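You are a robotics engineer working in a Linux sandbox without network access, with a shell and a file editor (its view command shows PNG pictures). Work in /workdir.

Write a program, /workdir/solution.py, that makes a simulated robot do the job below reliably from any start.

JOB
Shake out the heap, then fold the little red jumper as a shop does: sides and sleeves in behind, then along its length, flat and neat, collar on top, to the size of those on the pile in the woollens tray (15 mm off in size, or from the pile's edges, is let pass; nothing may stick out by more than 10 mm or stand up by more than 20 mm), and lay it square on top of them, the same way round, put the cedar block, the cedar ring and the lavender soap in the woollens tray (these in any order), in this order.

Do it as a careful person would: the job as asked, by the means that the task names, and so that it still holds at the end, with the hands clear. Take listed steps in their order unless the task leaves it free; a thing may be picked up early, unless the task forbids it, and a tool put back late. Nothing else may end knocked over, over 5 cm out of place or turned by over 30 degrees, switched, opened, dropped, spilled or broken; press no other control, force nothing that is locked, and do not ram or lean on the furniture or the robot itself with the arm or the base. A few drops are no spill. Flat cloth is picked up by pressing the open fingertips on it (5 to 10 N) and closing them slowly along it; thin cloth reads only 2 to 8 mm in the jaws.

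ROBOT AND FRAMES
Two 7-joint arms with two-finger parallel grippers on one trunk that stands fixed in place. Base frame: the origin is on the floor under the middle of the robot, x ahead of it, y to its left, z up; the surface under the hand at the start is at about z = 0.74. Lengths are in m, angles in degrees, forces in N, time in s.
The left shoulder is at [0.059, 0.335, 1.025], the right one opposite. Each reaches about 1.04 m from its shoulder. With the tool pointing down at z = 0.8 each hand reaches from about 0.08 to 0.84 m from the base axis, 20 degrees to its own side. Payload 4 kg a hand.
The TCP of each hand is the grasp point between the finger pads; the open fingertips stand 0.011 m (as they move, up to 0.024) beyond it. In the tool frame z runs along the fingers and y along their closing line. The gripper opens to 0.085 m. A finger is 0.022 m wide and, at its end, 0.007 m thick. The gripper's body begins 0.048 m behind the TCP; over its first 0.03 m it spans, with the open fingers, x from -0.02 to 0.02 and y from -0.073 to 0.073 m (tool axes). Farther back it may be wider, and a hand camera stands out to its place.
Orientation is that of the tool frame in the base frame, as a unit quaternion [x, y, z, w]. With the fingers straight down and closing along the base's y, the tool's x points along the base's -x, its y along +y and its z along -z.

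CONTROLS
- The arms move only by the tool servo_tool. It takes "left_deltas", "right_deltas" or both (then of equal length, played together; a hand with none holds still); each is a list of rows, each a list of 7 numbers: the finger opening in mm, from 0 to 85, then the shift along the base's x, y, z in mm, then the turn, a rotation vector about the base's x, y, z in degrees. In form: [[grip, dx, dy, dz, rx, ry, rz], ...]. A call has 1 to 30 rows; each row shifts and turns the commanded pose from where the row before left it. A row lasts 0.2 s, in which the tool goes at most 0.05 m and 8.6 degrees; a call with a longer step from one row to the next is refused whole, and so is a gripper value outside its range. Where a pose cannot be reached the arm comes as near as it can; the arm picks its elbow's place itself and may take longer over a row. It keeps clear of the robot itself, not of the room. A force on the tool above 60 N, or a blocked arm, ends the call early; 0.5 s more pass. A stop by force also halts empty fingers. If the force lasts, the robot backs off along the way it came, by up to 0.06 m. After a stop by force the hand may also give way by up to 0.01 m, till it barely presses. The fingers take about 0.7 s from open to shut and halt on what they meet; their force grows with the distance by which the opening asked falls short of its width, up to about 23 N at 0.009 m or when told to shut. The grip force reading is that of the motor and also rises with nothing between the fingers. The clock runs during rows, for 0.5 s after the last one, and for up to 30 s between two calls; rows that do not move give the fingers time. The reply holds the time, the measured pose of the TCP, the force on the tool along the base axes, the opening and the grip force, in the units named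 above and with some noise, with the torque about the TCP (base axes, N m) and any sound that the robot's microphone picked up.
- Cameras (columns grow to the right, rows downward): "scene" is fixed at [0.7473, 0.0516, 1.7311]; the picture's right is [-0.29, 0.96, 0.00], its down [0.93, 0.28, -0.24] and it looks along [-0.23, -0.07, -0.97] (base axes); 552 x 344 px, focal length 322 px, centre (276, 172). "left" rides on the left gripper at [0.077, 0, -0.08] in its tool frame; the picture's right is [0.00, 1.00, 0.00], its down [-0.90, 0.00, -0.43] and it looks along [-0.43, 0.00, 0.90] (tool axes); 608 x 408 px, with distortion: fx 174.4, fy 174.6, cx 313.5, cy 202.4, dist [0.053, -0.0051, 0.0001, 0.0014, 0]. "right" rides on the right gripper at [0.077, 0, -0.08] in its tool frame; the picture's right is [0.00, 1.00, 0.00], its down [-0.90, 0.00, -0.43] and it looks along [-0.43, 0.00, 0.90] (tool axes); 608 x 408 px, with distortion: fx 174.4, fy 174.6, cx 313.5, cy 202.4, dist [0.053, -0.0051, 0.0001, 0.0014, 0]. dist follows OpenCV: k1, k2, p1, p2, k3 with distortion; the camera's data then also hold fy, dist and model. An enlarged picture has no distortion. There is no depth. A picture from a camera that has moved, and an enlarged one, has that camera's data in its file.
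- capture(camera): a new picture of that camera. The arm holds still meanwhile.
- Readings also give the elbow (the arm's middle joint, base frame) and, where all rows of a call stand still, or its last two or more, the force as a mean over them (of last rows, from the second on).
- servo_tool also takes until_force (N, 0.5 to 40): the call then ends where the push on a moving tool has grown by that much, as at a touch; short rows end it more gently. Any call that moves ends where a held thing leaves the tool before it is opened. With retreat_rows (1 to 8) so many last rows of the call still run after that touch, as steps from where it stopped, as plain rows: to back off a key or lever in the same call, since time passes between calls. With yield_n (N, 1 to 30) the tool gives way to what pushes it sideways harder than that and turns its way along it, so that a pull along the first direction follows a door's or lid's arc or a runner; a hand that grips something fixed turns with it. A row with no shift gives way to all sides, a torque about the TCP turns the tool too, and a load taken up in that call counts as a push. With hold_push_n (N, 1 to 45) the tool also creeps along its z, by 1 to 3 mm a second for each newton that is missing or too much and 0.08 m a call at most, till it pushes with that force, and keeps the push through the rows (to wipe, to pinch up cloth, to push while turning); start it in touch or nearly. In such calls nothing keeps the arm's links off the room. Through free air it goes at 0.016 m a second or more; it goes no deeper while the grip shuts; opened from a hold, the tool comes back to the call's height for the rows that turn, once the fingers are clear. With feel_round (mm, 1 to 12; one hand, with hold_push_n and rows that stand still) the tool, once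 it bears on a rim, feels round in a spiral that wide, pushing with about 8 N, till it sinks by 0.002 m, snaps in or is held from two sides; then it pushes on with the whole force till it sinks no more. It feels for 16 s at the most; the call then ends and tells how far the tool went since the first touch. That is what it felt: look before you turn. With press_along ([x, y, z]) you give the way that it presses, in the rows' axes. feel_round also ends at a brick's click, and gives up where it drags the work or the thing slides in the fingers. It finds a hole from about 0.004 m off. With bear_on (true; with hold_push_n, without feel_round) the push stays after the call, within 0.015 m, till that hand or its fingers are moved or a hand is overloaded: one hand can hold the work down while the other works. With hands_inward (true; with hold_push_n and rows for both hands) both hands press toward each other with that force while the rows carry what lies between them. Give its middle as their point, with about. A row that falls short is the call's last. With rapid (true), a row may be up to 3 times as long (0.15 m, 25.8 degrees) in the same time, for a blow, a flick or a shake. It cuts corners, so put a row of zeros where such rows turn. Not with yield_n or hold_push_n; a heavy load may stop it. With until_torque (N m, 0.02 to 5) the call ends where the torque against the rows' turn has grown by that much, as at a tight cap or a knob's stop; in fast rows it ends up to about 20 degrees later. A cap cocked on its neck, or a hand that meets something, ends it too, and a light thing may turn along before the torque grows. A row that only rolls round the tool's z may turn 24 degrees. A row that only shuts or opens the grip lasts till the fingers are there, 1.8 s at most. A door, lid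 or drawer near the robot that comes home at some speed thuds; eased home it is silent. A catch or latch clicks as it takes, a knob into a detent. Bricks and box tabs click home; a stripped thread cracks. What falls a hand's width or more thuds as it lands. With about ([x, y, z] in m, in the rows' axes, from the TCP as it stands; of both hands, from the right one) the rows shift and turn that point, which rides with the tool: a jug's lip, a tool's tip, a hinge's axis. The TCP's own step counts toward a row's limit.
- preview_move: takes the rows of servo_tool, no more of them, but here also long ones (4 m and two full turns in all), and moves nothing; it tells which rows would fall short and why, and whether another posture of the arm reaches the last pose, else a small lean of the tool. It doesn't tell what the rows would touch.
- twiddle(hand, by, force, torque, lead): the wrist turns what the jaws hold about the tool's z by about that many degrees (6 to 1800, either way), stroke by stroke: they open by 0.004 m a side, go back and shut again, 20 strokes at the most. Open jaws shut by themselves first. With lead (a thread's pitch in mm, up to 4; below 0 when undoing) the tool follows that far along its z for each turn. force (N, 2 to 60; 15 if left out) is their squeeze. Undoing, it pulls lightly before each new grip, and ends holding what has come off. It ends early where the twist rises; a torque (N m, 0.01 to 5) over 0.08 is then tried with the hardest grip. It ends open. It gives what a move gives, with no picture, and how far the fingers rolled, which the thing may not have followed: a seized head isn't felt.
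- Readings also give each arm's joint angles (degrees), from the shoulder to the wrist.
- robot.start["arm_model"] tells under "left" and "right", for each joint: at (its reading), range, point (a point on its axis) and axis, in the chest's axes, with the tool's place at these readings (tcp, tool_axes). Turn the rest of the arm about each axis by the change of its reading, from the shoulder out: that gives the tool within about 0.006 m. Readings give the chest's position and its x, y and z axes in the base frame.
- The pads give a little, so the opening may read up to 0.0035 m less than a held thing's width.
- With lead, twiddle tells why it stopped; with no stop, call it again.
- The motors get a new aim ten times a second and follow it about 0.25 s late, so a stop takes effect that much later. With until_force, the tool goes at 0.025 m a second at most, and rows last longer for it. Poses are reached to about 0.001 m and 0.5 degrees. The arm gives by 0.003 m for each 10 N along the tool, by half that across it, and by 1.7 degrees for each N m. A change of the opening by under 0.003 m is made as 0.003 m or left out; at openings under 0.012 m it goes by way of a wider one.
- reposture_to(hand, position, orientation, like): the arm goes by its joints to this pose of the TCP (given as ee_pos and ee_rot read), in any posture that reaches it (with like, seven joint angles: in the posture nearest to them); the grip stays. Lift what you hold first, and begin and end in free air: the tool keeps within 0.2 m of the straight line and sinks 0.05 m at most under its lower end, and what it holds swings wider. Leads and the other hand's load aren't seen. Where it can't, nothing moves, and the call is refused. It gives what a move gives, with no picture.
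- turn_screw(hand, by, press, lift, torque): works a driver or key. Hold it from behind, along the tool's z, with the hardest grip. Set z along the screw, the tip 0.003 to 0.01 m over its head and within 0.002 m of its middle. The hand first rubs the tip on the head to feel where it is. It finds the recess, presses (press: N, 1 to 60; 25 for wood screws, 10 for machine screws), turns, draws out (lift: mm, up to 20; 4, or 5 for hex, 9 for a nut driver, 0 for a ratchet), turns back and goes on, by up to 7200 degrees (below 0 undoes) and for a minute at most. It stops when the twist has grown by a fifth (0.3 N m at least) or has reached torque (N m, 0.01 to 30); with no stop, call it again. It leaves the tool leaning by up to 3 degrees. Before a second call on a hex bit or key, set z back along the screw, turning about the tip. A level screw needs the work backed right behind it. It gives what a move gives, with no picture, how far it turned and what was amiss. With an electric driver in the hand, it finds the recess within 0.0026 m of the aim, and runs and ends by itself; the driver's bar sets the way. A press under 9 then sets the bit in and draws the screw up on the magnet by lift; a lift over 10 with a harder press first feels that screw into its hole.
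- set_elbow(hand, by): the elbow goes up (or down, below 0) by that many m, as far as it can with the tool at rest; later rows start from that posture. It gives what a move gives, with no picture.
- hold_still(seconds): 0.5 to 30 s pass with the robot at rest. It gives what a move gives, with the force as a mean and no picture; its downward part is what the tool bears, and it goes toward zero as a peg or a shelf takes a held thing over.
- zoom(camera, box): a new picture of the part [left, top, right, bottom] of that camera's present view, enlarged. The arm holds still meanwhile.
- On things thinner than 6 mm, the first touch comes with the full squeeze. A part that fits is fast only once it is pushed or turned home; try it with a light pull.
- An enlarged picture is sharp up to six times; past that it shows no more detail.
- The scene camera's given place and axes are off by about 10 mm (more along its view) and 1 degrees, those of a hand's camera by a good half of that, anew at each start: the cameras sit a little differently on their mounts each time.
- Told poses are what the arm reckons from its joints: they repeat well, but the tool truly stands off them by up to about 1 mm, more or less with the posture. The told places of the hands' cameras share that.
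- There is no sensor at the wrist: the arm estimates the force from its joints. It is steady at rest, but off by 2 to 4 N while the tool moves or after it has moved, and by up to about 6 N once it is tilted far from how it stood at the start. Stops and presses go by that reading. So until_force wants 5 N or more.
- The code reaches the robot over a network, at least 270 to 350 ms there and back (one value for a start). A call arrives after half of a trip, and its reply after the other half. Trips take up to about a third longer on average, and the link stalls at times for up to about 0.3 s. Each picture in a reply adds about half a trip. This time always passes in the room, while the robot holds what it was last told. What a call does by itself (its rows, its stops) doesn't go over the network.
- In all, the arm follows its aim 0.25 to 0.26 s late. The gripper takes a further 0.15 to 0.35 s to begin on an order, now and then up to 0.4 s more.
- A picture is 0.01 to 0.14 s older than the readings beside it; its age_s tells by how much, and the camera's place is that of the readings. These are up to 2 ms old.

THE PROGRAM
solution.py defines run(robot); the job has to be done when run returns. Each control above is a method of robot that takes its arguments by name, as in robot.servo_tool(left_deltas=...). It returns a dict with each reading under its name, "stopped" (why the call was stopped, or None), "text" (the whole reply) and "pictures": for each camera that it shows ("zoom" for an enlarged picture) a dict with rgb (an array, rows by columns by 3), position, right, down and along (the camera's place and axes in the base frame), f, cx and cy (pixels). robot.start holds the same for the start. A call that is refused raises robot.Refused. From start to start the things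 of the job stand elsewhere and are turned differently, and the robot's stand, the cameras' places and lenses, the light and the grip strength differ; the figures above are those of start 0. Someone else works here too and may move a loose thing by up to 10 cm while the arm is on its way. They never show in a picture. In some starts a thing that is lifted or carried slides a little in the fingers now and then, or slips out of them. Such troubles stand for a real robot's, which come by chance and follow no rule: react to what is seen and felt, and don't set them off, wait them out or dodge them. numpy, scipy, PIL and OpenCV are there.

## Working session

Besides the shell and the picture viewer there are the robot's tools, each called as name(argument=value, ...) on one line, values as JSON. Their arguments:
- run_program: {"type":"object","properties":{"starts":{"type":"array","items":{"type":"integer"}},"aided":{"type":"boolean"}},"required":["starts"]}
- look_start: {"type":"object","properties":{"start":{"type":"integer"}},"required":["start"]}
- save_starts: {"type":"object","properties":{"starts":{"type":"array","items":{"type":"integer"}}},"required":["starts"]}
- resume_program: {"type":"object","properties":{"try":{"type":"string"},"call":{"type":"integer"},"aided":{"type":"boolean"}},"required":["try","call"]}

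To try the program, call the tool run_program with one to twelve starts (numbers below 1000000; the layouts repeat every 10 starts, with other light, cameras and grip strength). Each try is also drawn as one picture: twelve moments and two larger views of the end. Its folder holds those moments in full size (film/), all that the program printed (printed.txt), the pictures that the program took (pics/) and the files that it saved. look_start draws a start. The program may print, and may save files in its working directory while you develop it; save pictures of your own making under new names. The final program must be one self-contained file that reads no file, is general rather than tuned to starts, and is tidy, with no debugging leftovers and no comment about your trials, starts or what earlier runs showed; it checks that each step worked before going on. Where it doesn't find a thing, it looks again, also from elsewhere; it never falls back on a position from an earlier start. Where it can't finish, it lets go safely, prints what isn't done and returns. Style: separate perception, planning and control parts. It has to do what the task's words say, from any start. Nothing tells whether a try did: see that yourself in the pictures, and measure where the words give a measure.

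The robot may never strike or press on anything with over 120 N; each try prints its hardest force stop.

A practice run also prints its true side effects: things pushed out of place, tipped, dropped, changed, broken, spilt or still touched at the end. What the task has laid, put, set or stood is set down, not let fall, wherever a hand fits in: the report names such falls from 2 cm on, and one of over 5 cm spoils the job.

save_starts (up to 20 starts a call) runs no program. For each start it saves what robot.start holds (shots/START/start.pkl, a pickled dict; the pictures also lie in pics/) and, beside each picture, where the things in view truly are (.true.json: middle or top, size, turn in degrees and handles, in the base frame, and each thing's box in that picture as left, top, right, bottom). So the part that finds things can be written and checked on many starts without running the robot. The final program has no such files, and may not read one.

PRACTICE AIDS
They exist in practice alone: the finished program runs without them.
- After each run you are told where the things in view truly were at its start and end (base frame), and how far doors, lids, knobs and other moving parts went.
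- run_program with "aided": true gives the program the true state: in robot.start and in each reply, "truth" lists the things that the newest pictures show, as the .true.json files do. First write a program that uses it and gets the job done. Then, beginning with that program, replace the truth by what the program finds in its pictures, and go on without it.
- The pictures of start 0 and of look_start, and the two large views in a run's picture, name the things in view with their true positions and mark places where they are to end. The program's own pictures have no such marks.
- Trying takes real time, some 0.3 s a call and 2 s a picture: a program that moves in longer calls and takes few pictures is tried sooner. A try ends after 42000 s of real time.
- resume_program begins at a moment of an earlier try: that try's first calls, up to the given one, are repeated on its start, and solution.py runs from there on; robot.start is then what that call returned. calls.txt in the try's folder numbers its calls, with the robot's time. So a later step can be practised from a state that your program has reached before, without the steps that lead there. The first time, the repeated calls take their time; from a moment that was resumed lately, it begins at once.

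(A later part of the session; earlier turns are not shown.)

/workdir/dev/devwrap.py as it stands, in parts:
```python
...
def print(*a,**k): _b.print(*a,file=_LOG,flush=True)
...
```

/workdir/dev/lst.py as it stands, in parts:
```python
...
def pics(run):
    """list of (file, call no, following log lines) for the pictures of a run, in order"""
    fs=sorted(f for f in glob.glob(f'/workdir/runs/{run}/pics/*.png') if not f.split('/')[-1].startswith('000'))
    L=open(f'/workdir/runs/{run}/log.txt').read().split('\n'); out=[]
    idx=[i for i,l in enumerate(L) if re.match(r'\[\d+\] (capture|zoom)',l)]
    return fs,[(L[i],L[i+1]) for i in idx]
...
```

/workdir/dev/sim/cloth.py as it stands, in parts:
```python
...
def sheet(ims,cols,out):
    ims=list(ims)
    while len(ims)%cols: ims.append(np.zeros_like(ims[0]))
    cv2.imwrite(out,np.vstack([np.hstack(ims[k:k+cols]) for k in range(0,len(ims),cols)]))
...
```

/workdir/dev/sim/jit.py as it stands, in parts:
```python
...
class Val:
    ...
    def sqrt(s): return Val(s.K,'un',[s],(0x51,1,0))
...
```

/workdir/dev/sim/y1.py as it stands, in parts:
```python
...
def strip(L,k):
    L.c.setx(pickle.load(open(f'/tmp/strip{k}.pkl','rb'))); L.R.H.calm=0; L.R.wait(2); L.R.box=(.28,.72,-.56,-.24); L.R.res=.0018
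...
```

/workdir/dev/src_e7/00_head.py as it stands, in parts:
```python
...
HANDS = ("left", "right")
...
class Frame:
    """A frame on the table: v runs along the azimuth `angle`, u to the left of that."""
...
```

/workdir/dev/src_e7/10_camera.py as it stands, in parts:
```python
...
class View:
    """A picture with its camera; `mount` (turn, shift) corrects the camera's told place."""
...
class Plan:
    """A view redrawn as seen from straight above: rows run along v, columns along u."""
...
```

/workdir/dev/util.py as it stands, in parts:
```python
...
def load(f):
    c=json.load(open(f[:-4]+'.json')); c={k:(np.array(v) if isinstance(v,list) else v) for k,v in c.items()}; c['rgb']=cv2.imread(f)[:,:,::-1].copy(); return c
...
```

```bash
cd /workdir/dev; cat /tmp/v1.py; echo ------; cat /tmp/v2.py; echo -----; cat t1.py lst.py tops.py; echo ----; cat dry.py mock.py; ls /workdir/runs/013_start0 /workdir/runs/013_start0/pics | head -80
```

```text
import sys; sys.path.insert(0,'/workdir/dev')
from lst import *; from tops import *
run=sys.argv[1]; ims=[]
for k in range(12):
    fs,ls=pics(f'{run}_start{k}')
    idx=[i for i,l in enumerate(ls) if l[1].startswith('final')]
    for i in idx[:2]:
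        im=cv2.imread(fs[i]); g=np.percentile(im,97); im=np.clip(im*(235/g),0,255).astype(np.uint8); h,w=im.shape[:2]; s=330/max(h,w); im=cv2.resize(im,None,fx=s,fy=s,interpolation=cv2.INTER_AREA)
        o=np.zeros((330,330,3),np.uint8); o[:im.shape[0],:im.shape[1]]=im[:330,:330]; cv2.putText(o,str(k),(4,16),0,.6,(255,0,0),2); ims.append(o)
    ims+=[np.zeros((330,330,3),np.uint8)]*(2-len(idx[:2]))
sheet(ims,6,'/tmp/b.png')
------
exec(open('/workdir/dev/t1.py').read())
from lst import *; from tops import sheet
import re
run=sys.argv[1]; ims=[]
for k in range(12):
    fs,ls=pics(f'{run}_start{k}')
    for f,l in zip(fs,ls):
        if l[1].startswith('strip'):
            m=re.search(r'array\((\[.*?\])\), angle=np.float64\((.*?)\)',l[1]); F=Frame(np.array(eval(m[1])),float(m[2]))
            pl=Plan(View(load(f)),F,(-.15,.15),(-.04,.41),.01,.001); im=np.clip(pl.rgb[::-1,::-1,::-1]*175/np.percentile(pl.rgb[150:300,100:200,0],70),0,255).astype(np.uint8).copy()
            for u in(-.09,.09): cv2.line(im,(int(150+u*1000),0),(int(150+u*1000),450),(255,0,0))
            cv2.putText(im,str(k),(3,18),0,.6,(255,0,0),2); ims.append(im)
sheet(ims,6,'/tmp/b.png')
ims=[]
for k in range(12):
    fs,ls=pics(f'{run}_start{k}')
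    idx=[i for i,l in enumerate(ls) if l[1].startswith('final')]
    for i in idx[:2]:
        im=cv2.imread(fs[i+2]); g=np.percentile(im,97); im=np.clip(im*(250/g),0,255).astype(np.uint8); im=cv2.resize(im,(456,306),interpolation=cv2.INTER_AREA)[30:250].copy(); cv2.putText(im,str(k),(4,16),0,.6,(255,0,0),2); ims.append(im)
sheet(ims,4,'/tmp/c.png')
-----
import sys,glob,pickle,json,importlib.util,time
sys.path.insert(0,'/workdir/dev')
import numpy as np,cv2
from util import load
exec(''.join(open(f).read() for f in sorted(glob.glob('/workdir/dev/src/*.py'))))
np.set_printoptions(precision=1, suppress=True, linewidth=200)
def truth(s):
    T=json.load(open(glob.glob(f'/workdir/shots/{s}/pics/*scene.true.json')[0])); T=T['things'] if isinstance(T,dict) else T
    out={}
    for f in glob.glob(f'/workdir/shots/{s}/pics/*.true.json'):
        T=json.load(open(f)); T=T['things'] if isinstance(T,dict) else T
        for t in T:
            if 'folded' not in t['name'] or t['centre'][2]>0.77: out[t['name']]=t
    return out
import sys,re,glob
def pics(run):
    """list of (file, call no, following log lines) for the pictures of a run, in order"""
    fs=sorted(f for f in glob.glob(f'/workdir/runs/{run}/pics/*.png') if not f.split('/')[-1].startswith('000'))
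    L=open(f'/workdir/runs/{run}/log.txt').read().split('\n'); out=[]
    idx=[i for i,l in enumerate(L) if re.match(r'\[\d+\] (capture|zoom)',l)]
    return fs,[(L[i],L[i+1]) for i in idx]
if __name__=='__main__':
    fs,ls=pics(sys.argv[1]); print(len(fs),len(ls))
    for f in fs: print(f.split('/')[-1],end=' ')
    print()
    for l in ls: print(l[0][:24],'|',l[1][:40])
def tagged(run,tag):
    fs,ls=pics(run); return [f for f,l in zip(fs,ls) if re.match(tag,l[1])]
import sys,glob,os
from util import *
# usage: tops.py OUT cols res  files...
def top(f,res,box=(0.2,0.78,-0.72,-0.1)):
    c=load(f); im=rect(c,*box,res,0.745,0.1,1.0)
    g=im[im[:,:,2]>im[:,:,1]*1.5]
    k=min(2.5,190/max(np.percentile(g[:,2],90),1)) if len(g) else 1
    im=np.clip(im*k,0,255).astype(np.uint8)
    cv2.putText(im,f.split('/')[-3][2:]+' '+os.path.basename(f)[:3],(30,im.shape[0]-6),0,0.45,(255,0,0),1); return im
def sheet(ims,cols,out):
    while len(ims)%cols: ims.append(np.zeros_like(ims[0]))
    cv2.imwrite(out,np.vstack([np.hstack(ims[k:k+cols]) for k in range(0,len(ims),cols)]))
if __name__=='__main__':
    box=eval(os.environ.get('BOX','(0.2,0.78,-0.72,-0.1)'))
    sheet([top(f,float(sys.argv[3]),box) for f in sys.argv[4:]],int(sys.argv[2]),sys.argv[1])
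----
# ---- dry run: synthetic cloth pictures, hands kept above the real heap
import inspect as _ins
_rng=np.random.default_rng(0); _n={}
def _body(r,l):
    """outline with sleeves: 't' trailing, 'n' aside, 'f' folded"""
    def half(m):
        if m=='f': return np.array([[0,0],[.08,0],[.085,.1],[.088,.22],[.085,.28],[.082,.338],[.061,.352],[.047,.369],[0,.356]])
        sl={'t':[[.20,.25],[.16,.43],[.11,.43],[.11,.326]],'n':[[.30,.33],[.27,.37],[.17,.3],[.128,.316]]}[m]
        return np.vstack([[[0,0]],HALF_BODY[:4],sl,HALF_BODY[5:]])
    return np.vstack([half(r),half(l)[::-1]*[-1,1]])
def _see(s,around=Job.WORK,height=0.004,closer=True):
    a=s.arms; fr=_ins.stack()[1]; who=fr.function; i=_n[who]=_n.get(who,-1)+1; R=lambda m:_rng.uniform(-m,m); V=fr.frame.f_locals
    if norm(a.aim["left"].pos - REST.pos) > 0.01: a.go(Step({"left": REST}, FAST))
    s.clear('left'); a.reposture('right',lookout(around))
    p,r=a.measured('right'); cam=dict(a.robot.start['pictures']['right']); cam.update(position=p+r.apply([.077,0,-.08]),right=r.apply([0,1,0]),down=r.apply([-.903,0,-.43]),along=r.apply([-.43,0,.903]))
    jog=lambda f:Frame(f.origin+[R(.006),R(.006)],f.angle+R(3))
    if who=='grab_heap': P=np.array([.46,-.32])+0.08*heading(np.arange(0,360,30)).T
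    elif who=='draw_out':
        e=-.88+R(.03); x=.46+R(.06); P=np.array([[.44,-.18],[.48,-.18],[.52,-.5],[x+.02,e],[x-.02,e],[.4,-.5]])
    elif who=='find_the_hem':
        TH=np.array([[0,0],[.1285,0],[.14,.1],[.25,.18],[.38,.18],[.38,.21],[0,.206]]); P=Frame(np.array([.32+R(.03),-.52+R(.03)]),R(14)).world(np.vstack([TH,TH[::-1]*[-1,1]]))
    elif who=='lay_by_hem': P=jog(V['goal']).world(_body('t','t'))
    elif who=='bare_shoulder': P=V['body'].hem.world(_body('n','n'))
    elif who=='fold_sides': P=jog(V['goal']).world(_body('f','f'))
    im=np.full_like(cam['rgb'],150); v=View(cam); P=np.vstack([np.linspace(a_,b,10) for a_,b in zip(P,np.roll(P,-1,0))])
    cv2.fillPoly(im,[np.clip(v.project([above(x,.004) for x in P]),-3000,3000).round().astype(np.int32)],(120,40,20))
    cam['rgb']=im; print('see',who,i); return Cloth(View(cam),height)
def front_seam(view,frame,h):
    _n['seam']=_n.get('seam',0)+1; return 0.03 if _n['seam']>_n['k']%2 else 0
Exp.see_cloth=_see
Arms.holds=lambda s,h:True
_tips_at=tips_at
def _high(xy,height,rot,opening=0): return _tips_at(xy,max(height,DRY) if xy[1]<-0.13 else height,rot,opening)
DRY=0.115
_fth=Exp.find_the_hem
def _fth2(s):
    global tips_at,_rng; _n['k']=variant(s.robot); _rng=np.random.default_rng(_n['k']); tips_at=_high; return _fth(s)
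Exp.find_the_hem=_fth2; Exp.put_things=lambda s:None; Exp.pat=lambda s:None
def extent(cloth,frame,_e=extent): return _e(cloth,frame) if cloth.area>0.02 and cloth.plan.height<0.05 else np.array([[-.09,-.09],[.09,.09]])
import sys,os,pickle,numpy as np,cv2,importlib.util
sys.path.insert(0,'/workdir/dev')
from kin import Kin
from scipy.spatial.transform import Rotation as Rot
class Mock:
    class Refused(Exception): pass
    def __init__(s,n=0):
        s.start=pickle.load(open(f'/workdir/shots/{n}/start.pkl','rb'))
        s.K={h:Kin(s.start['arm_model'][h]) for h in('left','right')}; s.q={h:s.K[h].at.copy() for h in s.K}; s.g={h:85 for h in s.K}; s.t=0; s.awake=0
    def pose(s,h): x,R,_,_=s.K[h].fk(s.q[h]); return x,Rot.from_matrix(R)
    def out(s,**k):
        o={'stopped':None,'text':'','time_s':round(s.t,1),'pictures':{}}
        for h in s.K:
            p,r=s.pose(h); o.update({h+'_ee_pos':p.round(4).tolist(),h+'_ee_rot':r.as_quat().tolist(),h+'_width':max(s.g[h]+(10 if 12<s.g[h]<39 else 0),5)/1000,h+'_wrist_force':[0,0,0],h+'_joint angles':np.degrees(s.q[h]).round().tolist()})
        o.update(k); return o
    def reposture_to(s,hand,position,orientation,like=None):
        q=L=np.radians(like)
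        for _ in range(8): q,e=s.K[hand].ik(np.array(position),Rot.from_quat(orientation),q+0.3*(L-q))
        s.q[hand]=q; assert e<2e-3,e; s.t+=3; return s.out()
    def hold_still(s,seconds): s.t+=seconds; return s.out()
    def servo_tool(s,rapid=False,**kw):
        held=min(s.g.values())==0
        for h in s.K:
            rows=kw.get(h+'_deltas')
            if not rows: continue
            assert len(rows)<=30; p,r=s.pose(h); n=len(rows)
            for w in rows:
                k=3 if rapid else 1
                assert np.linalg.norm(w[1:4])<=50*k and np.linalg.norm(w[4:])<=8.6*k and 0<=w[0]<=85,w
                p=p+np.array(w[1:4])/1000; r=Rot.from_rotvec(w[4:],degrees=True)*r; s.g[h]=w[0]
                s.q[h],e=s.K[h].ik(p,r,s.q[h])
                if e>3e-3: print('unreach',h,p.round(3),round(e,3),np.degrees(s.q[h]).round())
        s.t+=0.85+0.2*n
        if held or min(s.g.values())==0: s.awake+=0.85+0.2*n
        return s.out()
    def cam(s,c):
        cam=dict(s.start['pictures'][c])
        if c!='scene':
            p,r=s.pose(c); cam.update(position=p+r.apply([.077,0,-.08]),right=r.apply([0,1,0]),down=r.apply([-.903,0,-.43]),along=r.apply([-.43,0,.903]))
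        cam['rgb']=np.full_like(cam['rgb'],150); return cam
    def truth(s): return [{'name':'little red jumper','own_corners':[],'neck':0,'lies_open':1,'top_z':.75}]
    def capture(s,camera): s.t+=.5; return s.out(pictures={camera:s.cam(camera)},truth=s.truth())
    def zoom(s,camera,box): s.t+=.5; return s.out(pictures={'zoom':s.cam('scene')},truth=s.truth())
if __name__=='__main__':
    os.chdir('/tmp'); sp=importlib.util.spec_from_file_location('sol','/workdir/solution.py'); sol=importlib.util.module_from_spec(sp); sys.modules['sol']=sol; sp.loader.exec_module(sol)
    sol.find_tray=lambda v:sol.Box(sol.Frame(np.array([.42,.05]),2),np.array([.27,.29]))
    sol.find_pile=lambda v,t:sol.Box(sol.Frame(np.array([.44,.02]),2),np.array([.171,.176]))
    TH={'cedar block':([.666,.179],30),'cedar ring':([.747,-.148],0),'lavender soap':([.717,-.227],100)}
    sol.find_things=lambda v,**k:[sol.Thing(n,np.array(xy),a,v.project(sol.above(xy,.0095))[0],v) for n,(xy,a) in TH.items()]
    sol.calibrate=lambda s:{}
    pk,sd=sol.Job.pick,sol.Job.set_down
    def pick(s,h,t): s.cur=t.name; return pk(s,h,t)
    def set_down(s,p,f,*a): TH[s.cur]=(p.xy,65); return sd(s,p,f,*a)
    sol.Job.pick,sol.Job.set_down=pick,set_down
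    m=Mock(int(sys.argv[1]) if len(sys.argv)>1 else 0); sol.run(m); print('awake',m.awake,'t',m.t)
    if len(sys.argv)<3: print(open('log.txt').read())
/workdir/runs/013_start0:
calls.txt
film
film.png
log.txt
pics
printed.txt
solution.py

/workdir/runs/013_start0/pics:
000_left.json
000_left.png
000_right.json
000_right.png
000_scene.json
000_scene.png
006_left.json
006_left.png
008_left.json
008_left.png
011_left.json
011_left.png
013_left.json
013_left.png
017_right.json
017_right.png
020_right.json
020_right.png
022_right.json
022_right.png
025_right.json
025_right.png
029_left.json
029_left.png
033_right.json
033_right.png
036_right.json
036_right.png
044_right.json
044_right.png
046_right.json
046_right.png
059_right.json
059_right.png
062_right.json
062_right.png
075_right.json
075_right.png
076_zoom.json
076_zoom.png
089_right.json
089_right.png
090_zoom.json
090_zoom.png
105_right.json
105_right.png
106_zoom.json
106_zoom.png
118_right.json
118_right.png
119_zoom.json
119_zoom.png
130_right.json
130_right.png
131_zoom.json
131_zoom.png
141_right.json
141_right.png
142_zoom.json
142_zoom.png
145_zoom.json
145_zoom.png
147_zoom.json
147_zoom.png
150_zoom.json
150_zoom.png
152_zoom.json
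152_zoom.png
158_right.json
158_right.png
```

```bash
cd /workdir/dev; OMP_NUM_THREADS=1 python /tmp/v1.py 013; ls -la /tmp/*.png | tail
```

```text
-rw-r--r-- 1 agent agent  187810 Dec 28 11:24 /tmp/a.png
-rw-r--r-- 1 agent agent  168493 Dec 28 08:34 /tmp/a1.png
-rw-r--r-- 1 agent agent 2520641 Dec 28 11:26 /tmp/b.png
-rw-r--r-- 1 agent agent 3638440 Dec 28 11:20 /tmp/c.png
```

View /tmp/b.png

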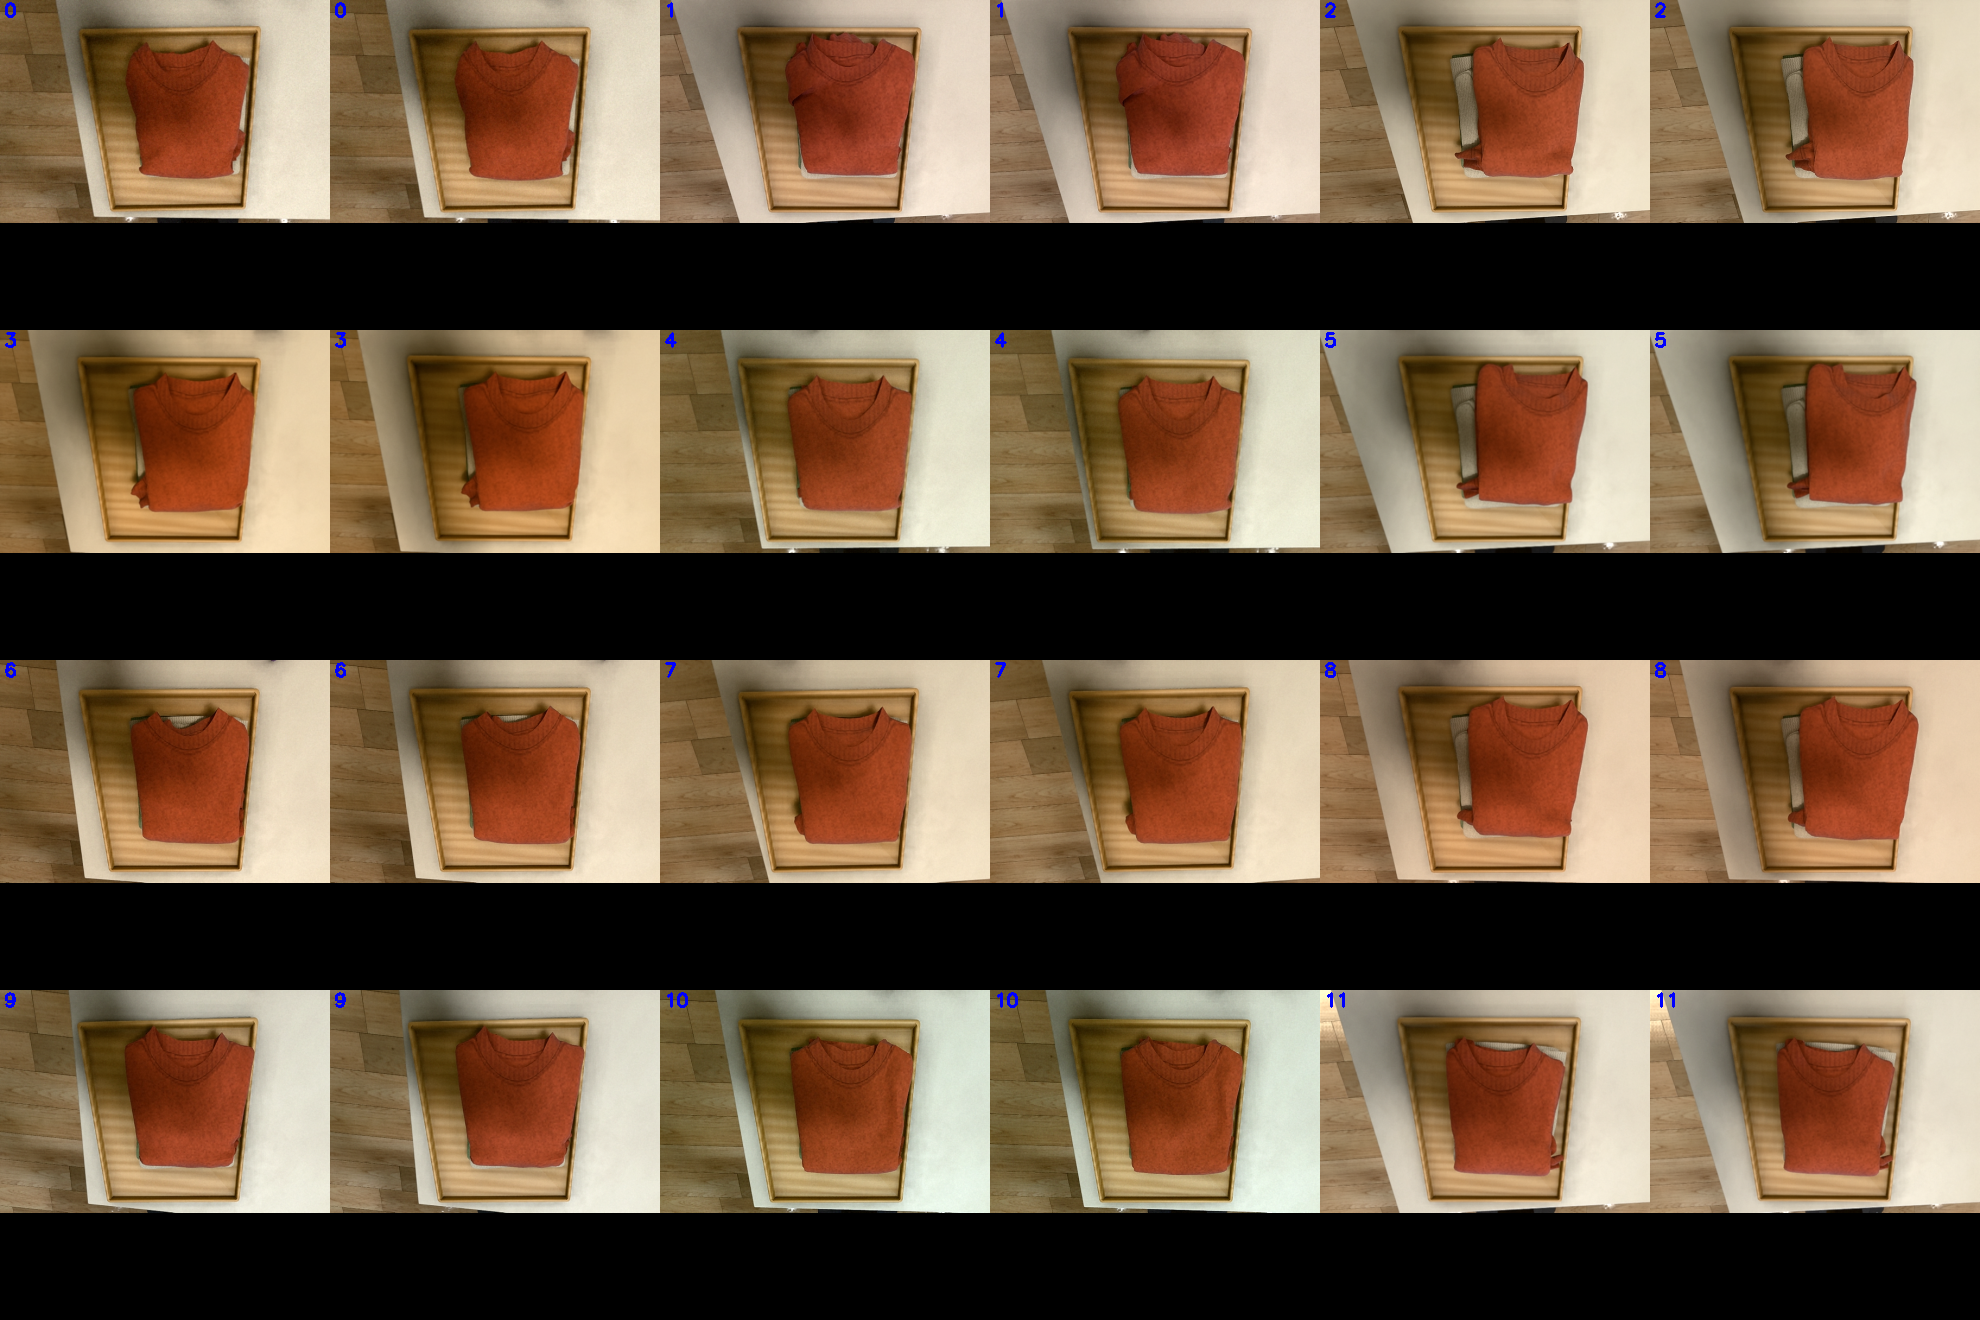

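```bash
cd /workdir/runs; for k in 0 1 2 3 4 5 6 7 8 9 10 11; do echo "== $k"; grep -E "^(J |strip|final|extent|real|left over)" 013_start$k/log.txt | cut -c1-420; done | head -90
```

```text
== 0
J {} K {} (0.003, 32)
strip Frame(origin=array([ 0.375, -0.539]), angle=np.float64(57.425936049032366)) ([140, 145, 148, 153, 170, 161], array([0.007, 0.348]), np.float64(0.73), array([-0.095,  0.082, -0.006,  0.363]))
final {'name': 'little red jumper', 'centre': [0.421, 0.051, 0.814], 'corners': [[0.358, 0.124, 0.818], [0.362, -0.022, 0.817], [0.508, -0.034, 0.801], [0.514, 0.124, 0.817]], 'top_z': 0.838, 'own_corners': [[0.377, 0.114, 0.817], [0.384, -0.028, 0.809], [0.504, 0.027, 0.804], [0.489, 0.071, 0.807]], 'lies_open': 0.2, 'neck': [0.519, 0.064, 0.8]} {'name': 'folded jumper', 'centre': [0.435, 0.045, 0.783], 'size': [0.1
final {'name': 'little red jumper', 'centre': [0.422, 0.051, 0.812], 'corners': [[0.355, 0.125, 0.81], [0.361, -0.022, 0.815], [0.51, -0.033, 0.8], [0.515, 0.124, 0.815]], 'top_z': 0.835, 'own_corners': [[0.376, 0.115, 0.813], [0.385, -0.029, 0.808], [0.505, 0.028, 0.804], [0.489, 0.071, 0.806]], 'lies_open': 0.2, 'neck': [0.52, 0.064, 0.798]} {'name': 'folded jumper', 'centre': [0.435, 0.045, 0.783], 'size': [0.184,
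left over []
real 5660
== 1
J {'shoulder': (0.089, 0.32), 'hem': (0.064, 0.02), 'side_turn': (0.192, 0.13), 'sleeve_turn': 0.37} K {'opening': 58} (0.003, 32)
strip Frame(origin=array([ 0.382, -0.54 ]), angle=np.float64(57.509584761336924)) ([142, 146, 154, 155, 155, 164], array([0.002, 0.344]), np.float64(0.51), array([-0.085,  0.081, -0.006,  0.356]))
final {'name': 'little red jumper', 'centre': [0.439, -0.007, 0.813], 'corners': [[0.362, -0.074, 0.813], [0.51, -0.089, 0.818], [0.535, 0.062, 0.8], [0.369, 0.069, 0.809]], 'top_z': 0.843, 'own_corners': [[0.54, 0.017, 0.792], [0.37, -0.068, 0.809], [0.501, -0.037, 0.811], [0.472, 0.026, 0.812]], 'lies_open': 0.2, 'neck': [0.531, -0.01, 0.805]} {'name': 'folded jumper', 'centre': [0.435, -0.004, 0.783], 'size': [0.1
extent [-0.09   0.09  -0.077  0.106]
final {'name': 'little red jumper', 'centre': [0.439, -0.007, 0.813], 'corners': [[0.362, -0.074, 0.813], [0.51, -0.089, 0.818], [0.535, 0.062, 0.8], [0.369, 0.069, 0.809]], 'top_z': 0.843, 'own_corners': [[0.54, 0.017, 0.792], [0.37, -0.068, 0.809], [0.501, -0.037, 0.811], [0.472, 0.026, 0.812]], 'lies_open': 0.2, 'neck': [0.531, -0.01, 0.805]} {'name': 'folded jumper', 'centre': [0.435, -0.004, 0.783], 'size': [0.1
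left over []
real 5195
== 2
J {'shoulder': (0.082, 0.322), 'hem': (0.07, 0.02), 'side_turn': (0.176, 0.14), 'sleeve_turn': 0.35} K {'inset': 0.028} (0.009, 42)
strip Frame(origin=array([ 0.301, -0.252]), angle=np.float64(-19.881266510848953)) ([140, 141, 141, 176, 144, 149], array([0.001, 0.351]), np.float64(1.02), array([-0.074,  0.111, -0.002,  0.363]))
final {'name': 'little red jumper', 'centre': [0.418, 0.004, 0.815], 'corners': [[0.354, -0.065, 0.828], [0.502, -0.086, 0.796], [0.521, 0.063, 0.812], [0.373, 0.103, 0.807]], 'top_z': 0.845, 'own_corners': [[0.372, 0.096, 0.804], [0.381, -0.039, 0.809], [0.486, -0.003, 0.812], [0.492, -0.001, 0.813]], 'lies_open': 0.19, 'neck': [0.522, -0.016, 0.797]} {'name': 'folded jumper', 'centre': [0.434, 0.019, 0.783], 'size'
final {'name': 'little red jumper', 'centre': [0.418, 0.005, 0.812], 'corners': [[0.349, -0.065, 0.819], [0.505, -0.084, 0.796], [0.521, 0.065, 0.811], [0.372, 0.103, 0.804]], 'top_z': 0.839, 'own_corners': [[0.371, 0.095, 0.801], [0.381, -0.039, 0.808], [0.486, -0.003, 0.804], [0.492, -0.001, 0.806]], 'lies_open': 0.2, 'neck': [0.526, -0.015, 0.797]} {'name': 'folded jumper', 'centre': [0.434, 0.019, 0.783], 'size':
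left over []
real 4733
== 3
J {} K {'opening': 80, 'lean': 16} (0.009, 42)
strip Frame(origin=array([ 0.303, -0.255]), angle=np.float64(-20.147642825884887)) ([141, 144, 146, 167, 156, 161], array([-0.002,  0.344]), np.float64(0.85), array([-0.08 ,  0.1  , -0.001,  0.356]))
final {'name': 'little red jumper', 'centre': [0.431, 0.0, 0.813], 'corners': [[0.363, 0.081, 0.81], [0.378, -0.086, 0.811], [0.526, -0.078, 0.808], [0.519, 0.084, 0.809]], 'top_z': 0.84, 'own_corners': [[0.366, 0.082, 0.81], [0.396, -0.027, 0.816], [0.487, -0.016, 0.804], [0.512, 0.012, 0.807]], 'lies_open': 0.21, 'neck': [0.538, -0.004, 0.803]} {'name': 'folded jumper', 'centre': [0.449, 0.005, 0.783], 'size': [0.1
extent [-0.092  0.092 -0.089  0.098]
final {'name': 'little red jumper', 'centre': [0.431, 0.0, 0.813], 'corners': [[0.363, 0.081, 0.81], [0.378, -0.086, 0.811], [0.526, -0.078, 0.808], [0.519, 0.084, 0.809]], 'top_z': 0.84, 'own_corners': [[0.366, 0.082, 0.81], [0.396, -0.027, 0.816], [0.487, -0.016, 0.804], [0.512, 0.012, 0.807]], 'lies_open': 0.21, 'neck': [0.538, -0.003, 0.802]} {'name': 'folded jumper', 'centre': [0.449, 0.005, 0.783], 'size': [0.1
left over []
real 4964
== 4
J {'shoulder': (0.089, 0.32), 'hem': (0.064, 0.02), 'side_turn': (0.192, 0.13), 'sleeve_turn': 0.37} K {} (0.003, 32)
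strip Frame(origin=array([ 0.309, -0.257]), angle=np.float64(-19.544494095014684)) ([140, 148, 155, 160, 162, 168], array([0.002, 0.354]), np.float64(0.95), array([-0.082,  0.088, -0.002,  0.365]))
final {'name': 'little red jumper', 'centre': [0.409, 0.059, 0.814], 'corners': [[0.354, 0.13, 0.825], [0.354, -0.026, 0.814], [0.502, -0.025, 0.81], [0.496, 0.146, 0.803]], 'top_z': 0.844, 'own_corners': [[0.363, 0.129, 0.823], [0.375, 0.036, 0.816], [0.474, 0.045, 0.808], [0.481, 0.084, 0.805]], 'lies_open': 0.2, 'neck': [0.516, 0.059, 0.804]} {'name': 'folded jumper', 'centre': [0.43, 0.061, 0.783], 'size': [0.184
final {'name': 'little red jumper', 'centre': [0.408, 0.059, 0.812], 'corners': [[0.352, 0.131, 0.822], [0.352, -0.026, 0.809], [0.502, -0.024, 0.81], [0.495, 0.147, 0.802]], 'top_z': 0.84, 'own_corners': [[0.361, 0.13, 0.821], [0.375, 0.037, 0.813], [0.475, 0.045, 0.806], [0.481, 0.084, 0.805]], 'lies_open': 0.21, 'neck': [0.516, 0.06, 0.804]} {'name': 'folded jumper', 'centre': [0.43, 0.061, 0.783], 'size': [0.184,
real 4716
== 5
J {'shoulder': (0.082, 0.322), 'hem': (0.07, 0.02), 'side_turn': (0.176, 0.14), 'sleeve_turn': 0.35} K {'opening': 58} (0.003, 32)
strip Frame(origin=array([ 0.303, -0.244]), angle=np.float64(-20.909910787121397)) ([142, 143, 146, 176, 151, 150], array([0.002, 0.352]), np.float64(1.16), array([-0.077,  0.105, -0.001,  0.366]))
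final {'name': 'little red jumper', 'centre': [0.423, -0.044, 0.817], 'corners': [[0.356, -0.115, 0.823], [0.513, -0.134, 0.798], [0.534, 0.006, 0.808], [0.368, 0.055, 0.811]], 'top_z': 0.844, 'own_corners': [[0.368, 0.051, 0.804], [0.378, -0.062, 0.809], [0.488, -0.06, 0.803], [0.49, -0.048, 0.807]], 'lies_open': 0.2, 'neck': [0.526, -0.069, 0.788]} {'name': 'folded jumper', 'centre': [0.43, -0.026, 0.783], 'size': 
extent [-0.103  0.087 -0.077  0.105]
final {'name': 'little red jumper', 'centre': [0.423, -0.043, 0.817], 'corners': [[0.356, -0.115, 0.823], [0.512, -0.132, 0.8], [0.534, 0.007, 0.808], [0.367, 0.055, 0.811]], 'top_z': 0.844, 'own_corners': [[0.368, 0.051, 0.804], [0.378, -0.062, 0.809], [0.488, -0.059, 0.803], [0.489, -0.047, 0.807]], 'lies_open': 0.2, 'neck': [0.526, -0.067, 0.789]} {'name': 'folded jumper', 'centre': [0.43, -0.026, 0.783], 'size': 
left over []
real 4720
== 6
J {} K {'inset': 0.028} (0.009, 42)
strip Frame(origin=array([ 0.365, -0.549]), angle=np.float64(56.09731352305902)) ([133, 139, 148, 163, 165, 165], array([0.004, 0.341]), np.float64(0.92), array([-0.087,  0.084, -0.005,  0.353]))
final {'name': 'little red jumper', 'centre': [0.43, 0.029, 0.813], 'corners': [[0.366, 0.107, 0.817], [0.38, -0.055, 0.816], [0.529, -0.032, 0.805], [0.516, 0.124, 0.803]], 'top_z': 0.836, 'own_corners': [[0.418, 0.058, 0.805], [0.393, -0.046, 0.826], [0.514, 0.018, 0.81], [0.498, 0.055, 0.818]], 'lies_open': 0.2, 'neck': [0.52, 0.051, 0.798]} {'name': 'folded jumper', 'centre': [0.451, 0.037, 0.783], 'size': [0.184
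final {'name': 'little red jumper', 'centre': [0.43, 0.029, 0.811], 'corners': [[0.365, 0.107, 0.815], [0.377, -0.055, 0.812], [0.529, -0.033, 0.806], [0.515, 0.125, 0.798]], 'top_z': 0.833, 'own_corners': [[0.418, 0.059, 0.805], [0.392, -0.046, 0.82], [0.515, 0.017, 0.809], [0.498, 0.055, 0.812]], 'lies_open': 0.2, 'neck': [0.527, 0.051, 0.798]} {'name': 'folded jumper', 'centre': [0.451, 0.037, 0.783], 'size': [0.1
left over []
real 6352
== 7
J {'shoulder': (0.089, 0.32), 'hem': (0.064, 0.02), 'side_turn': (0.192, 0.13), 'sleeve_turn': 0.37} K {'opening': 80, 'lean': 16} (0.009, 42)
strip Frame(origin=array([ 0.299, -0.248]), angle=np.float64(-20.774640099605136)) ([134, 141, 148, 158, 161, 170], array([0.005, 0.352]), np.float64(0.98), array([-0.083,  0.091, -0.001,  0.364]))
final {'name': 'little red jumper', 'centre': [0.437, 0.059, 0.813], 'corners': [[0.374, -0.021, 0.802], [0.527, -0.03, 0.81], [0.536, 0.136, 0.806], [0.375, 0.129, 0.82]], 'top_z': 0.841, 'own_corners': [[0.388, 0.137, 0.815], [0.401, 0.031, 0.809], [0.501, 0.026, 0.808], [0.518, 0.073, 0.809]], 'lies_open': 0.21, 'neck': [0.542, 0.053, 0.798]} {'name': 'folded jumper', 'centre': [0.459, 0.056, 0.783], 'size': [0.18
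extent [-0.088  0.094 -0.093  0.094]
final {'name': 'little red jumper', 'centre': [0.437, 0.059, 0.813], 'corners': [[0.374, -0.021, 0.802], [0.527, -0.03, 0.811], [0.536, 0.136, 0.805], [0.375, 0.129, 0.82]], 'top_z': 0.841, 'own_corners': [[0.388, 0.137, 0.815], [0.401, 0.031, 0.809], [0.501, 0.026, 0.808], [0.518, 0.073, 0.809]], 'lies_open': 0.21, 'neck': [0.542, 0.053, 0.798]} {'name': 'folded jumper', 'centre': [0.459, 0.056, 0.783], 'size': [0.1
left over []
real 4534
== 8
J {'shoulder': (0.082, 0.322), 'hem': (0.07, 0.02), 'side_turn': (0.176, 0.14), 'sleeve_turn': 0.35} K {} (0.003, 32)
strip Frame(origin=array([ 0.308, -0.245]), angle=np.float64(-20.846213997165144)) ([145, 147, 150, 174, 153, 154], array([-0.001,  0.349]), np.float64(0.9), array([-0.078,  0.105, -0.001,  0.362]))
final {'name': 'little red jumper', 'centre': [0.422, -0.009, 0.814], 'corners': [[0.365, -0.084, 0.829], [0.514, -0.096, 0.809], [0.525, 0.059, 0.81], [0.383, 0.092, 0.807]], 'top_z': 0.847, 'own_corners': [[0.379, 0.08, 0.806], [0.416, -0.072, 0.807], [0.48, -0.016, 0.801], [0.495, -0.003, 0.804]], 'lies_open': 0.2, 'neck': [0.529, -0.023, 0.799]} {'name': 'folded jumper', 'centre': [0.438, 0.006, 0.783], 'size': [
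final {'name': 'little red jumper', 'centre': [0.422, -0.009, 0.812], 'corners': [[0.357, -0.085, 0.819], [0.514, -0.096, 0.808], [0.525, 0.058, 0.81], [0.378, 0.092, 0.805]], 'top_z': 0.84, 'own_corners': [[0.375, 0.079, 0.805], [0.416, -0.072, 0.807], [0.48, -0.016, 0.801], [0.496, -0.004, 0.803]], 'lies_open': 0.2, 'neck': [0.53, -0.023, 0.799]} {'name': 'folded jumper', 'centre': [0.438, 0.006, 0.783], 'size': [0
left over []
real 4749
== 9
J {} K {'opening': 58} (0.003, 32)
strip Frame(origin=array([ 0.372, -0.544]), angle=np.float64(56.53430277572414)) ([136, 143, 147, 157, 159, 168], array([0.004, 0.351]), np.float64(0.93), array([-0.088,  0.083, -0.003,  0.363]))
final {'name': 'little red jumper', 'centre': [0.435, 0.05, 0.813], 'corners': [[0.366, 0.117, 0.817], [0.376, -0.02, 0.806], [0.533, -0.028, 0.807], [0.519, 0.147, 0.81]], 'top_z': 0.841, 'own_corners': [[0.407, 0.089, 0.804], [0.397, -0.024, 0.82], [0.512, 0.037, 0.804], [0.504, 0.083, 0.806]], 'lies_open': 0.2, 'neck': [0.535, 0.066, 0.801]} {'name': 'folded jumper', 'centre': [0.445, 0.054, 0.783], 'size': [0.184
extent [-0.09   0.091 -0.081  0.106]
final {'name': 'little red jumper', 'centre': [0.435, 0.05, 0.813], 'corners': [[0.366, 0.117, 0.817], [0.376, -0.02, 0.806], [0.532, -0.027, 0.807], [0.519, 0.147, 0.811]], 'top_z': 0.841, 'own_corners': [[0.407, 0.089, 0.804], [0.397, -0.024, 0.82], [0.512, 0.037, 0.804], [0.504, 0.083, 0.806]], 'lies_open': 0.2, 'neck': [0.535, 0.066, 0.801]} {'name': 'folded jumper', 'centre': [0.445, 0.054, 0.783], 'size': [0.18
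left over []
real 5104
== 10
J {'shoulder': (0.089, 0.32), 'hem': (0.064, 0.02), 'side_turn': (0.192, 0.13), 'sleeve_turn': 0.37} K {'inset': 0.028} (0.009, 42)
strip Frame(origin=array([ 0.379, -0.536]), angle=np.float64(56.37730115395473)) ([144, 148, 155, 163, 160, 165], array([-0.   ,  0.349]), np.float64(1.16), array([-0.084,  0.082, -0.002,  0.362]))
final {'name': 'little red jumper', 'centre': [0.417, 0.039, 0.811], 'corners': [[0.348, 0.119, 0.816], [0.356, -0.032, 0.817], [0.508, -0.035, 0.824], [0.509, 0.127, 0.807]], 'top_z': 0.841, 'own_corners': [[0.401, 0.075, 0.805], [0.371, -0.026, 0.831], [0.494, 0.019, 0.802], [0.486, 0.058, 0.805]], 'lies_open': 0.2, 'neck': [0.515, 0.048, 0.8]} {'name': 'folded jumper', 'centre': [0.435, 0.045, 0.783], 'size': [0.1
final {'name': 'little red jumper', 'centre': [0.417, 0.04, 0.811], 'corners': [[0.348, 0.12, 0.813], [0.356, -0.031, 0.815], [0.508, -0.034, 0.825], [0.509, 0.127, 0.806]], 'top_z': 0.84, 'own_corners': [[0.4, 0.075, 0.805], [0.372, -0.026, 0.83], [0.494, 0.02, 0.803], [0.486, 0.058, 0.805]], 'lies_open': 0.2, 'neck': [0.515, 0.048, 0.8]} {'name': 'folded jumper', 'centre': [0.435, 0.045, 0.783], 'size': [0.184, 0.1
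left over []
real 5575
== 11
J {'shoulder': (0.082, 0.322), 'hem': (0.07, 0.02), 'side_turn': (0.176, 0.14), 'sleeve_turn': 0.35} K {'opening': 80, 'lean': 16} (0.009, 42)
strip Frame(origin=array([ 0.386, -0.536]), angle=np.float64(58.028420287403755)) ([154, 151, 154, 172, 158, 154], array([0.007, 0.346]), np.float64(1.11), array([-0.097,  0.079, -0.006,  0.36 ]))
final {'name': 'little red jumper', 'centre': [0.408, 0.005, 0.812], 'corners': [[0.35, -0.079, 0.817], [0.494, -0.081, 0.798], [0.529, 0.065, 0.798], [0.36, 0.092, 0.812]], 'top_z': 0.843, 'own_corners': [[0.364, 0.083, 0.819], [0.356, -0.07, 0.805], [0.485, -0.011, 0.802], [0.472, 0.002, 0.801]], 'lies_open': 0.2, 'neck': [0.513, 0.007, 0.801]} {'name': 'folded jumper', 'centre': [0.438, 0.004, 0.783], 'size': [0.1
extent [-0.089  0.091 -0.095  0.093]
final {'name': 'little red jumper', 'centre': [0.408, 0.005, 0.812], 'corners': [[0.35, -0.079, 0.817], [0.494, -0.081, 0.798], [0.529, 0.065, 0.798], [0.36, 0.092, 0.812]], 'top_z': 0.843, 'own_corners': [[0.364, 0.083, 0.819], [0.356, -0.07, 0.805], [0.485, -0.011, 0.802], [0.472, 0.002, 0.801]], 'lies_open': 0.2, 'neck': [0.513, 0.007, 0.801]} {'name': 'folded jumper', 'centre': [0.438, 0.004, 0.783], 'size': [0.1
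left over []
real 5219
```

```bash
cd /workdir/dev; grep -m1 "^Box" ../runs/013_start4/log.txt; cat util.py; cat > /tmp/s1.py <<'EOF'
exec(open('/workdir/dev/t1.py').read())
from lst import *; from tops import sheet
import re
def info(run):
    L=open(f'/workdir/runs/{run}/log.txt').read()
    l=[x for x in L.split('\n') if x.startswith('Box')][0]
    F=re.findall(r'origin=array\((\[.*?\])\), angle=np.float64\((.*?)\)',l)
    arr=lambda s:np.array([float(x) for x in s.strip('[]').split(',')])
    m={h:arr(re.search(f"'{h}': array\\((\\[.*?\\])",l)[1]) for h in HANDS}
    return Frame(arr(F[0][0]),float(F[0][1])),m
def detail(p):
    g=np.log(p.rgb[...,0]+4); d=cv2.GaussianBlur(g,(0,0),0.7)-cv2.GaussianBlur(g,(0,0),3)
    return d
def relief(va,vb,G):
    hs=np.arange(0.05,0.115,0.001); sc=[]
    for h in hs:
        a,b=(detail(Plan(v,G,(-.11,.11),(-.11,.11),h,.001)) for v in(va,vb))
        bl=lambda x:cv2.GaussianBlur(x,(0,0),4)
        sc.append(bl(a*b)/np.sqrt(bl(a*a)*bl(b*b)+1e-12))
    sc=np.array(sc); return hs[sc.argmax(0)],sc.max(0)
if __name__=='__main__':
    ims=[]
    for k in range(12):
        run=f'013_start{k}'; fs,ls=pics(run); G,m=info(run)
        i=[i for i,l in enumerate(ls) if l[1].startswith('final')][0]
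        va,vb=View(load(fs[i]),m['left']),View(load(fs[i+2]),m['left'])
        H,S=relief(va,vb,G)
        p=Plan(va,G,(-.11,.11),(-.11,.11),.08,.001)
        im=cv2.applyColorMap(np.clip((H-.05)/.06*255,0,255).astype(np.uint8),cv2.COLORMAP_JET); im[S<.45]=0
        ims+=[np.clip(p.rgb[::-1,::-1,::-1]*1.3,0,255).astype(np.uint8),im[::-1,::-1]]
        print(k,va.rgb.shape,va.focal,vb.focal,np.median(S[60:160,60:160]).round(2),np.median(H[60:160,60:160]))
    sheet(ims,8,'/tmp/b.png')
EOF
OMP_NUM_THREADS=1 python /tmp/s1.py
```

```text
Box(frame=Frame(origin=array([0.429, 0.06 ]), angle=np.float64(-1.0475513357315758)), size=array([0.171, 0.177])) Box(frame=Frame(origin=array([0.413, 0.092]), angle=np.float64(-0.5191459143235844)), size=array([0.263, 0.285])) {'left': array([ 0.007,  0.002, -0.011, -0.004,  0.003,  0.011]), 'right': array([ 0.001, -0.005, -0.001, -0.002,  0.007,  0.005])}
import json,cv2,numpy as np,os,sys,glob
def load(f):
    c=json.load(open(f[:-4]+'.json')); c={k:(np.array(v) if isinstance(v,list) else v) for k,v in c.items()}; c['rgb']=cv2.imread(f)[:,:,::-1].copy(); return c
sys.path.insert(0,'/workdir/dev')
from lib0 import project
def rect(c,x0,x1,y0,y1,res=0.001,z=0.745,grid=0.05,gain=1.0):
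    xs=np.arange(x1,x0,-res); ys=np.arange(y1,y0,-res); X,Y=np.meshgrid(xs,ys,indexing='ij')
    u=project(c,np.c_[X.ravel(),Y.ravel(),np.full(X.size,z)]).astype(np.float32)
    im=cv2.remap(c['rgb'][:,:,::-1],u[:,0].reshape(X.shape),u[:,1].reshape(X.shape),cv2.INTER_CUBIC)
    im=np.clip(im*gain,0,255).astype(np.uint8)
    if grid:
        for x in np.arange(np.ceil(x0/grid)*grid,x1,grid):
            r=int(round((x1-x)/res)); cv2.putText(im,f'{x:.2f}',(0,r),0,.35,(255,0,0))
            for y in np.arange(np.ceil(y0/grid)*grid,y1,grid):
                q=int(round((y1-y)/res)); cv2.drawMarker(im,(q,r),(0,255,0),cv2.MARKER_CROSS,5); cv2.putText(im,f'{y:.2f}',(q-15,10),0,.35,(255,0,0))
    return im
0 (410, 608, 3) [417.4 417.4] [471.1 471.1] 0.67 0.09200000000000004
1 (410, 608, 3) [395.9 395.9] [422.9 422.9] 0.48 0.09200000000000004
2 (410, 608, 3) [421.4 421.4] [463. 463.] 0.54 0.08900000000000004
3 (410, 608, 3) [427.1 427.1] [480.3 480.3] 0.48 0.08700000000000004
4 (410, 608, 3) [401.7 401.7] [443.3 443.3] 0.72 0.08700000000000004
5 (410, 608, 3) [408.6 408.6] [446.2 446.2] 0.72 0.10200000000000005
6 (410, 608, 3) [406. 406.] [440.6 440.6] 0.6 0.08700000000000004
7 (410, 608, 3) [402. 402.] [454.2 454.2] 0.84 0.08800000000000004
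8 (410, 608, 3) [412.8 412.8] [460.2 460.2] 0.66 0.08700000000000004
9 (410, 608, 3) [408.2 408.2] [443.3 443.3] 0.38 0.08400000000000003
10 (410, 608, 3) [406.2 406.2] [465.5 465.5] 0.79 0.08600000000000003
11 (410, 608, 3) [405.7 405.7] [432.6 432.6] 0.73 0.07800000000000003
```

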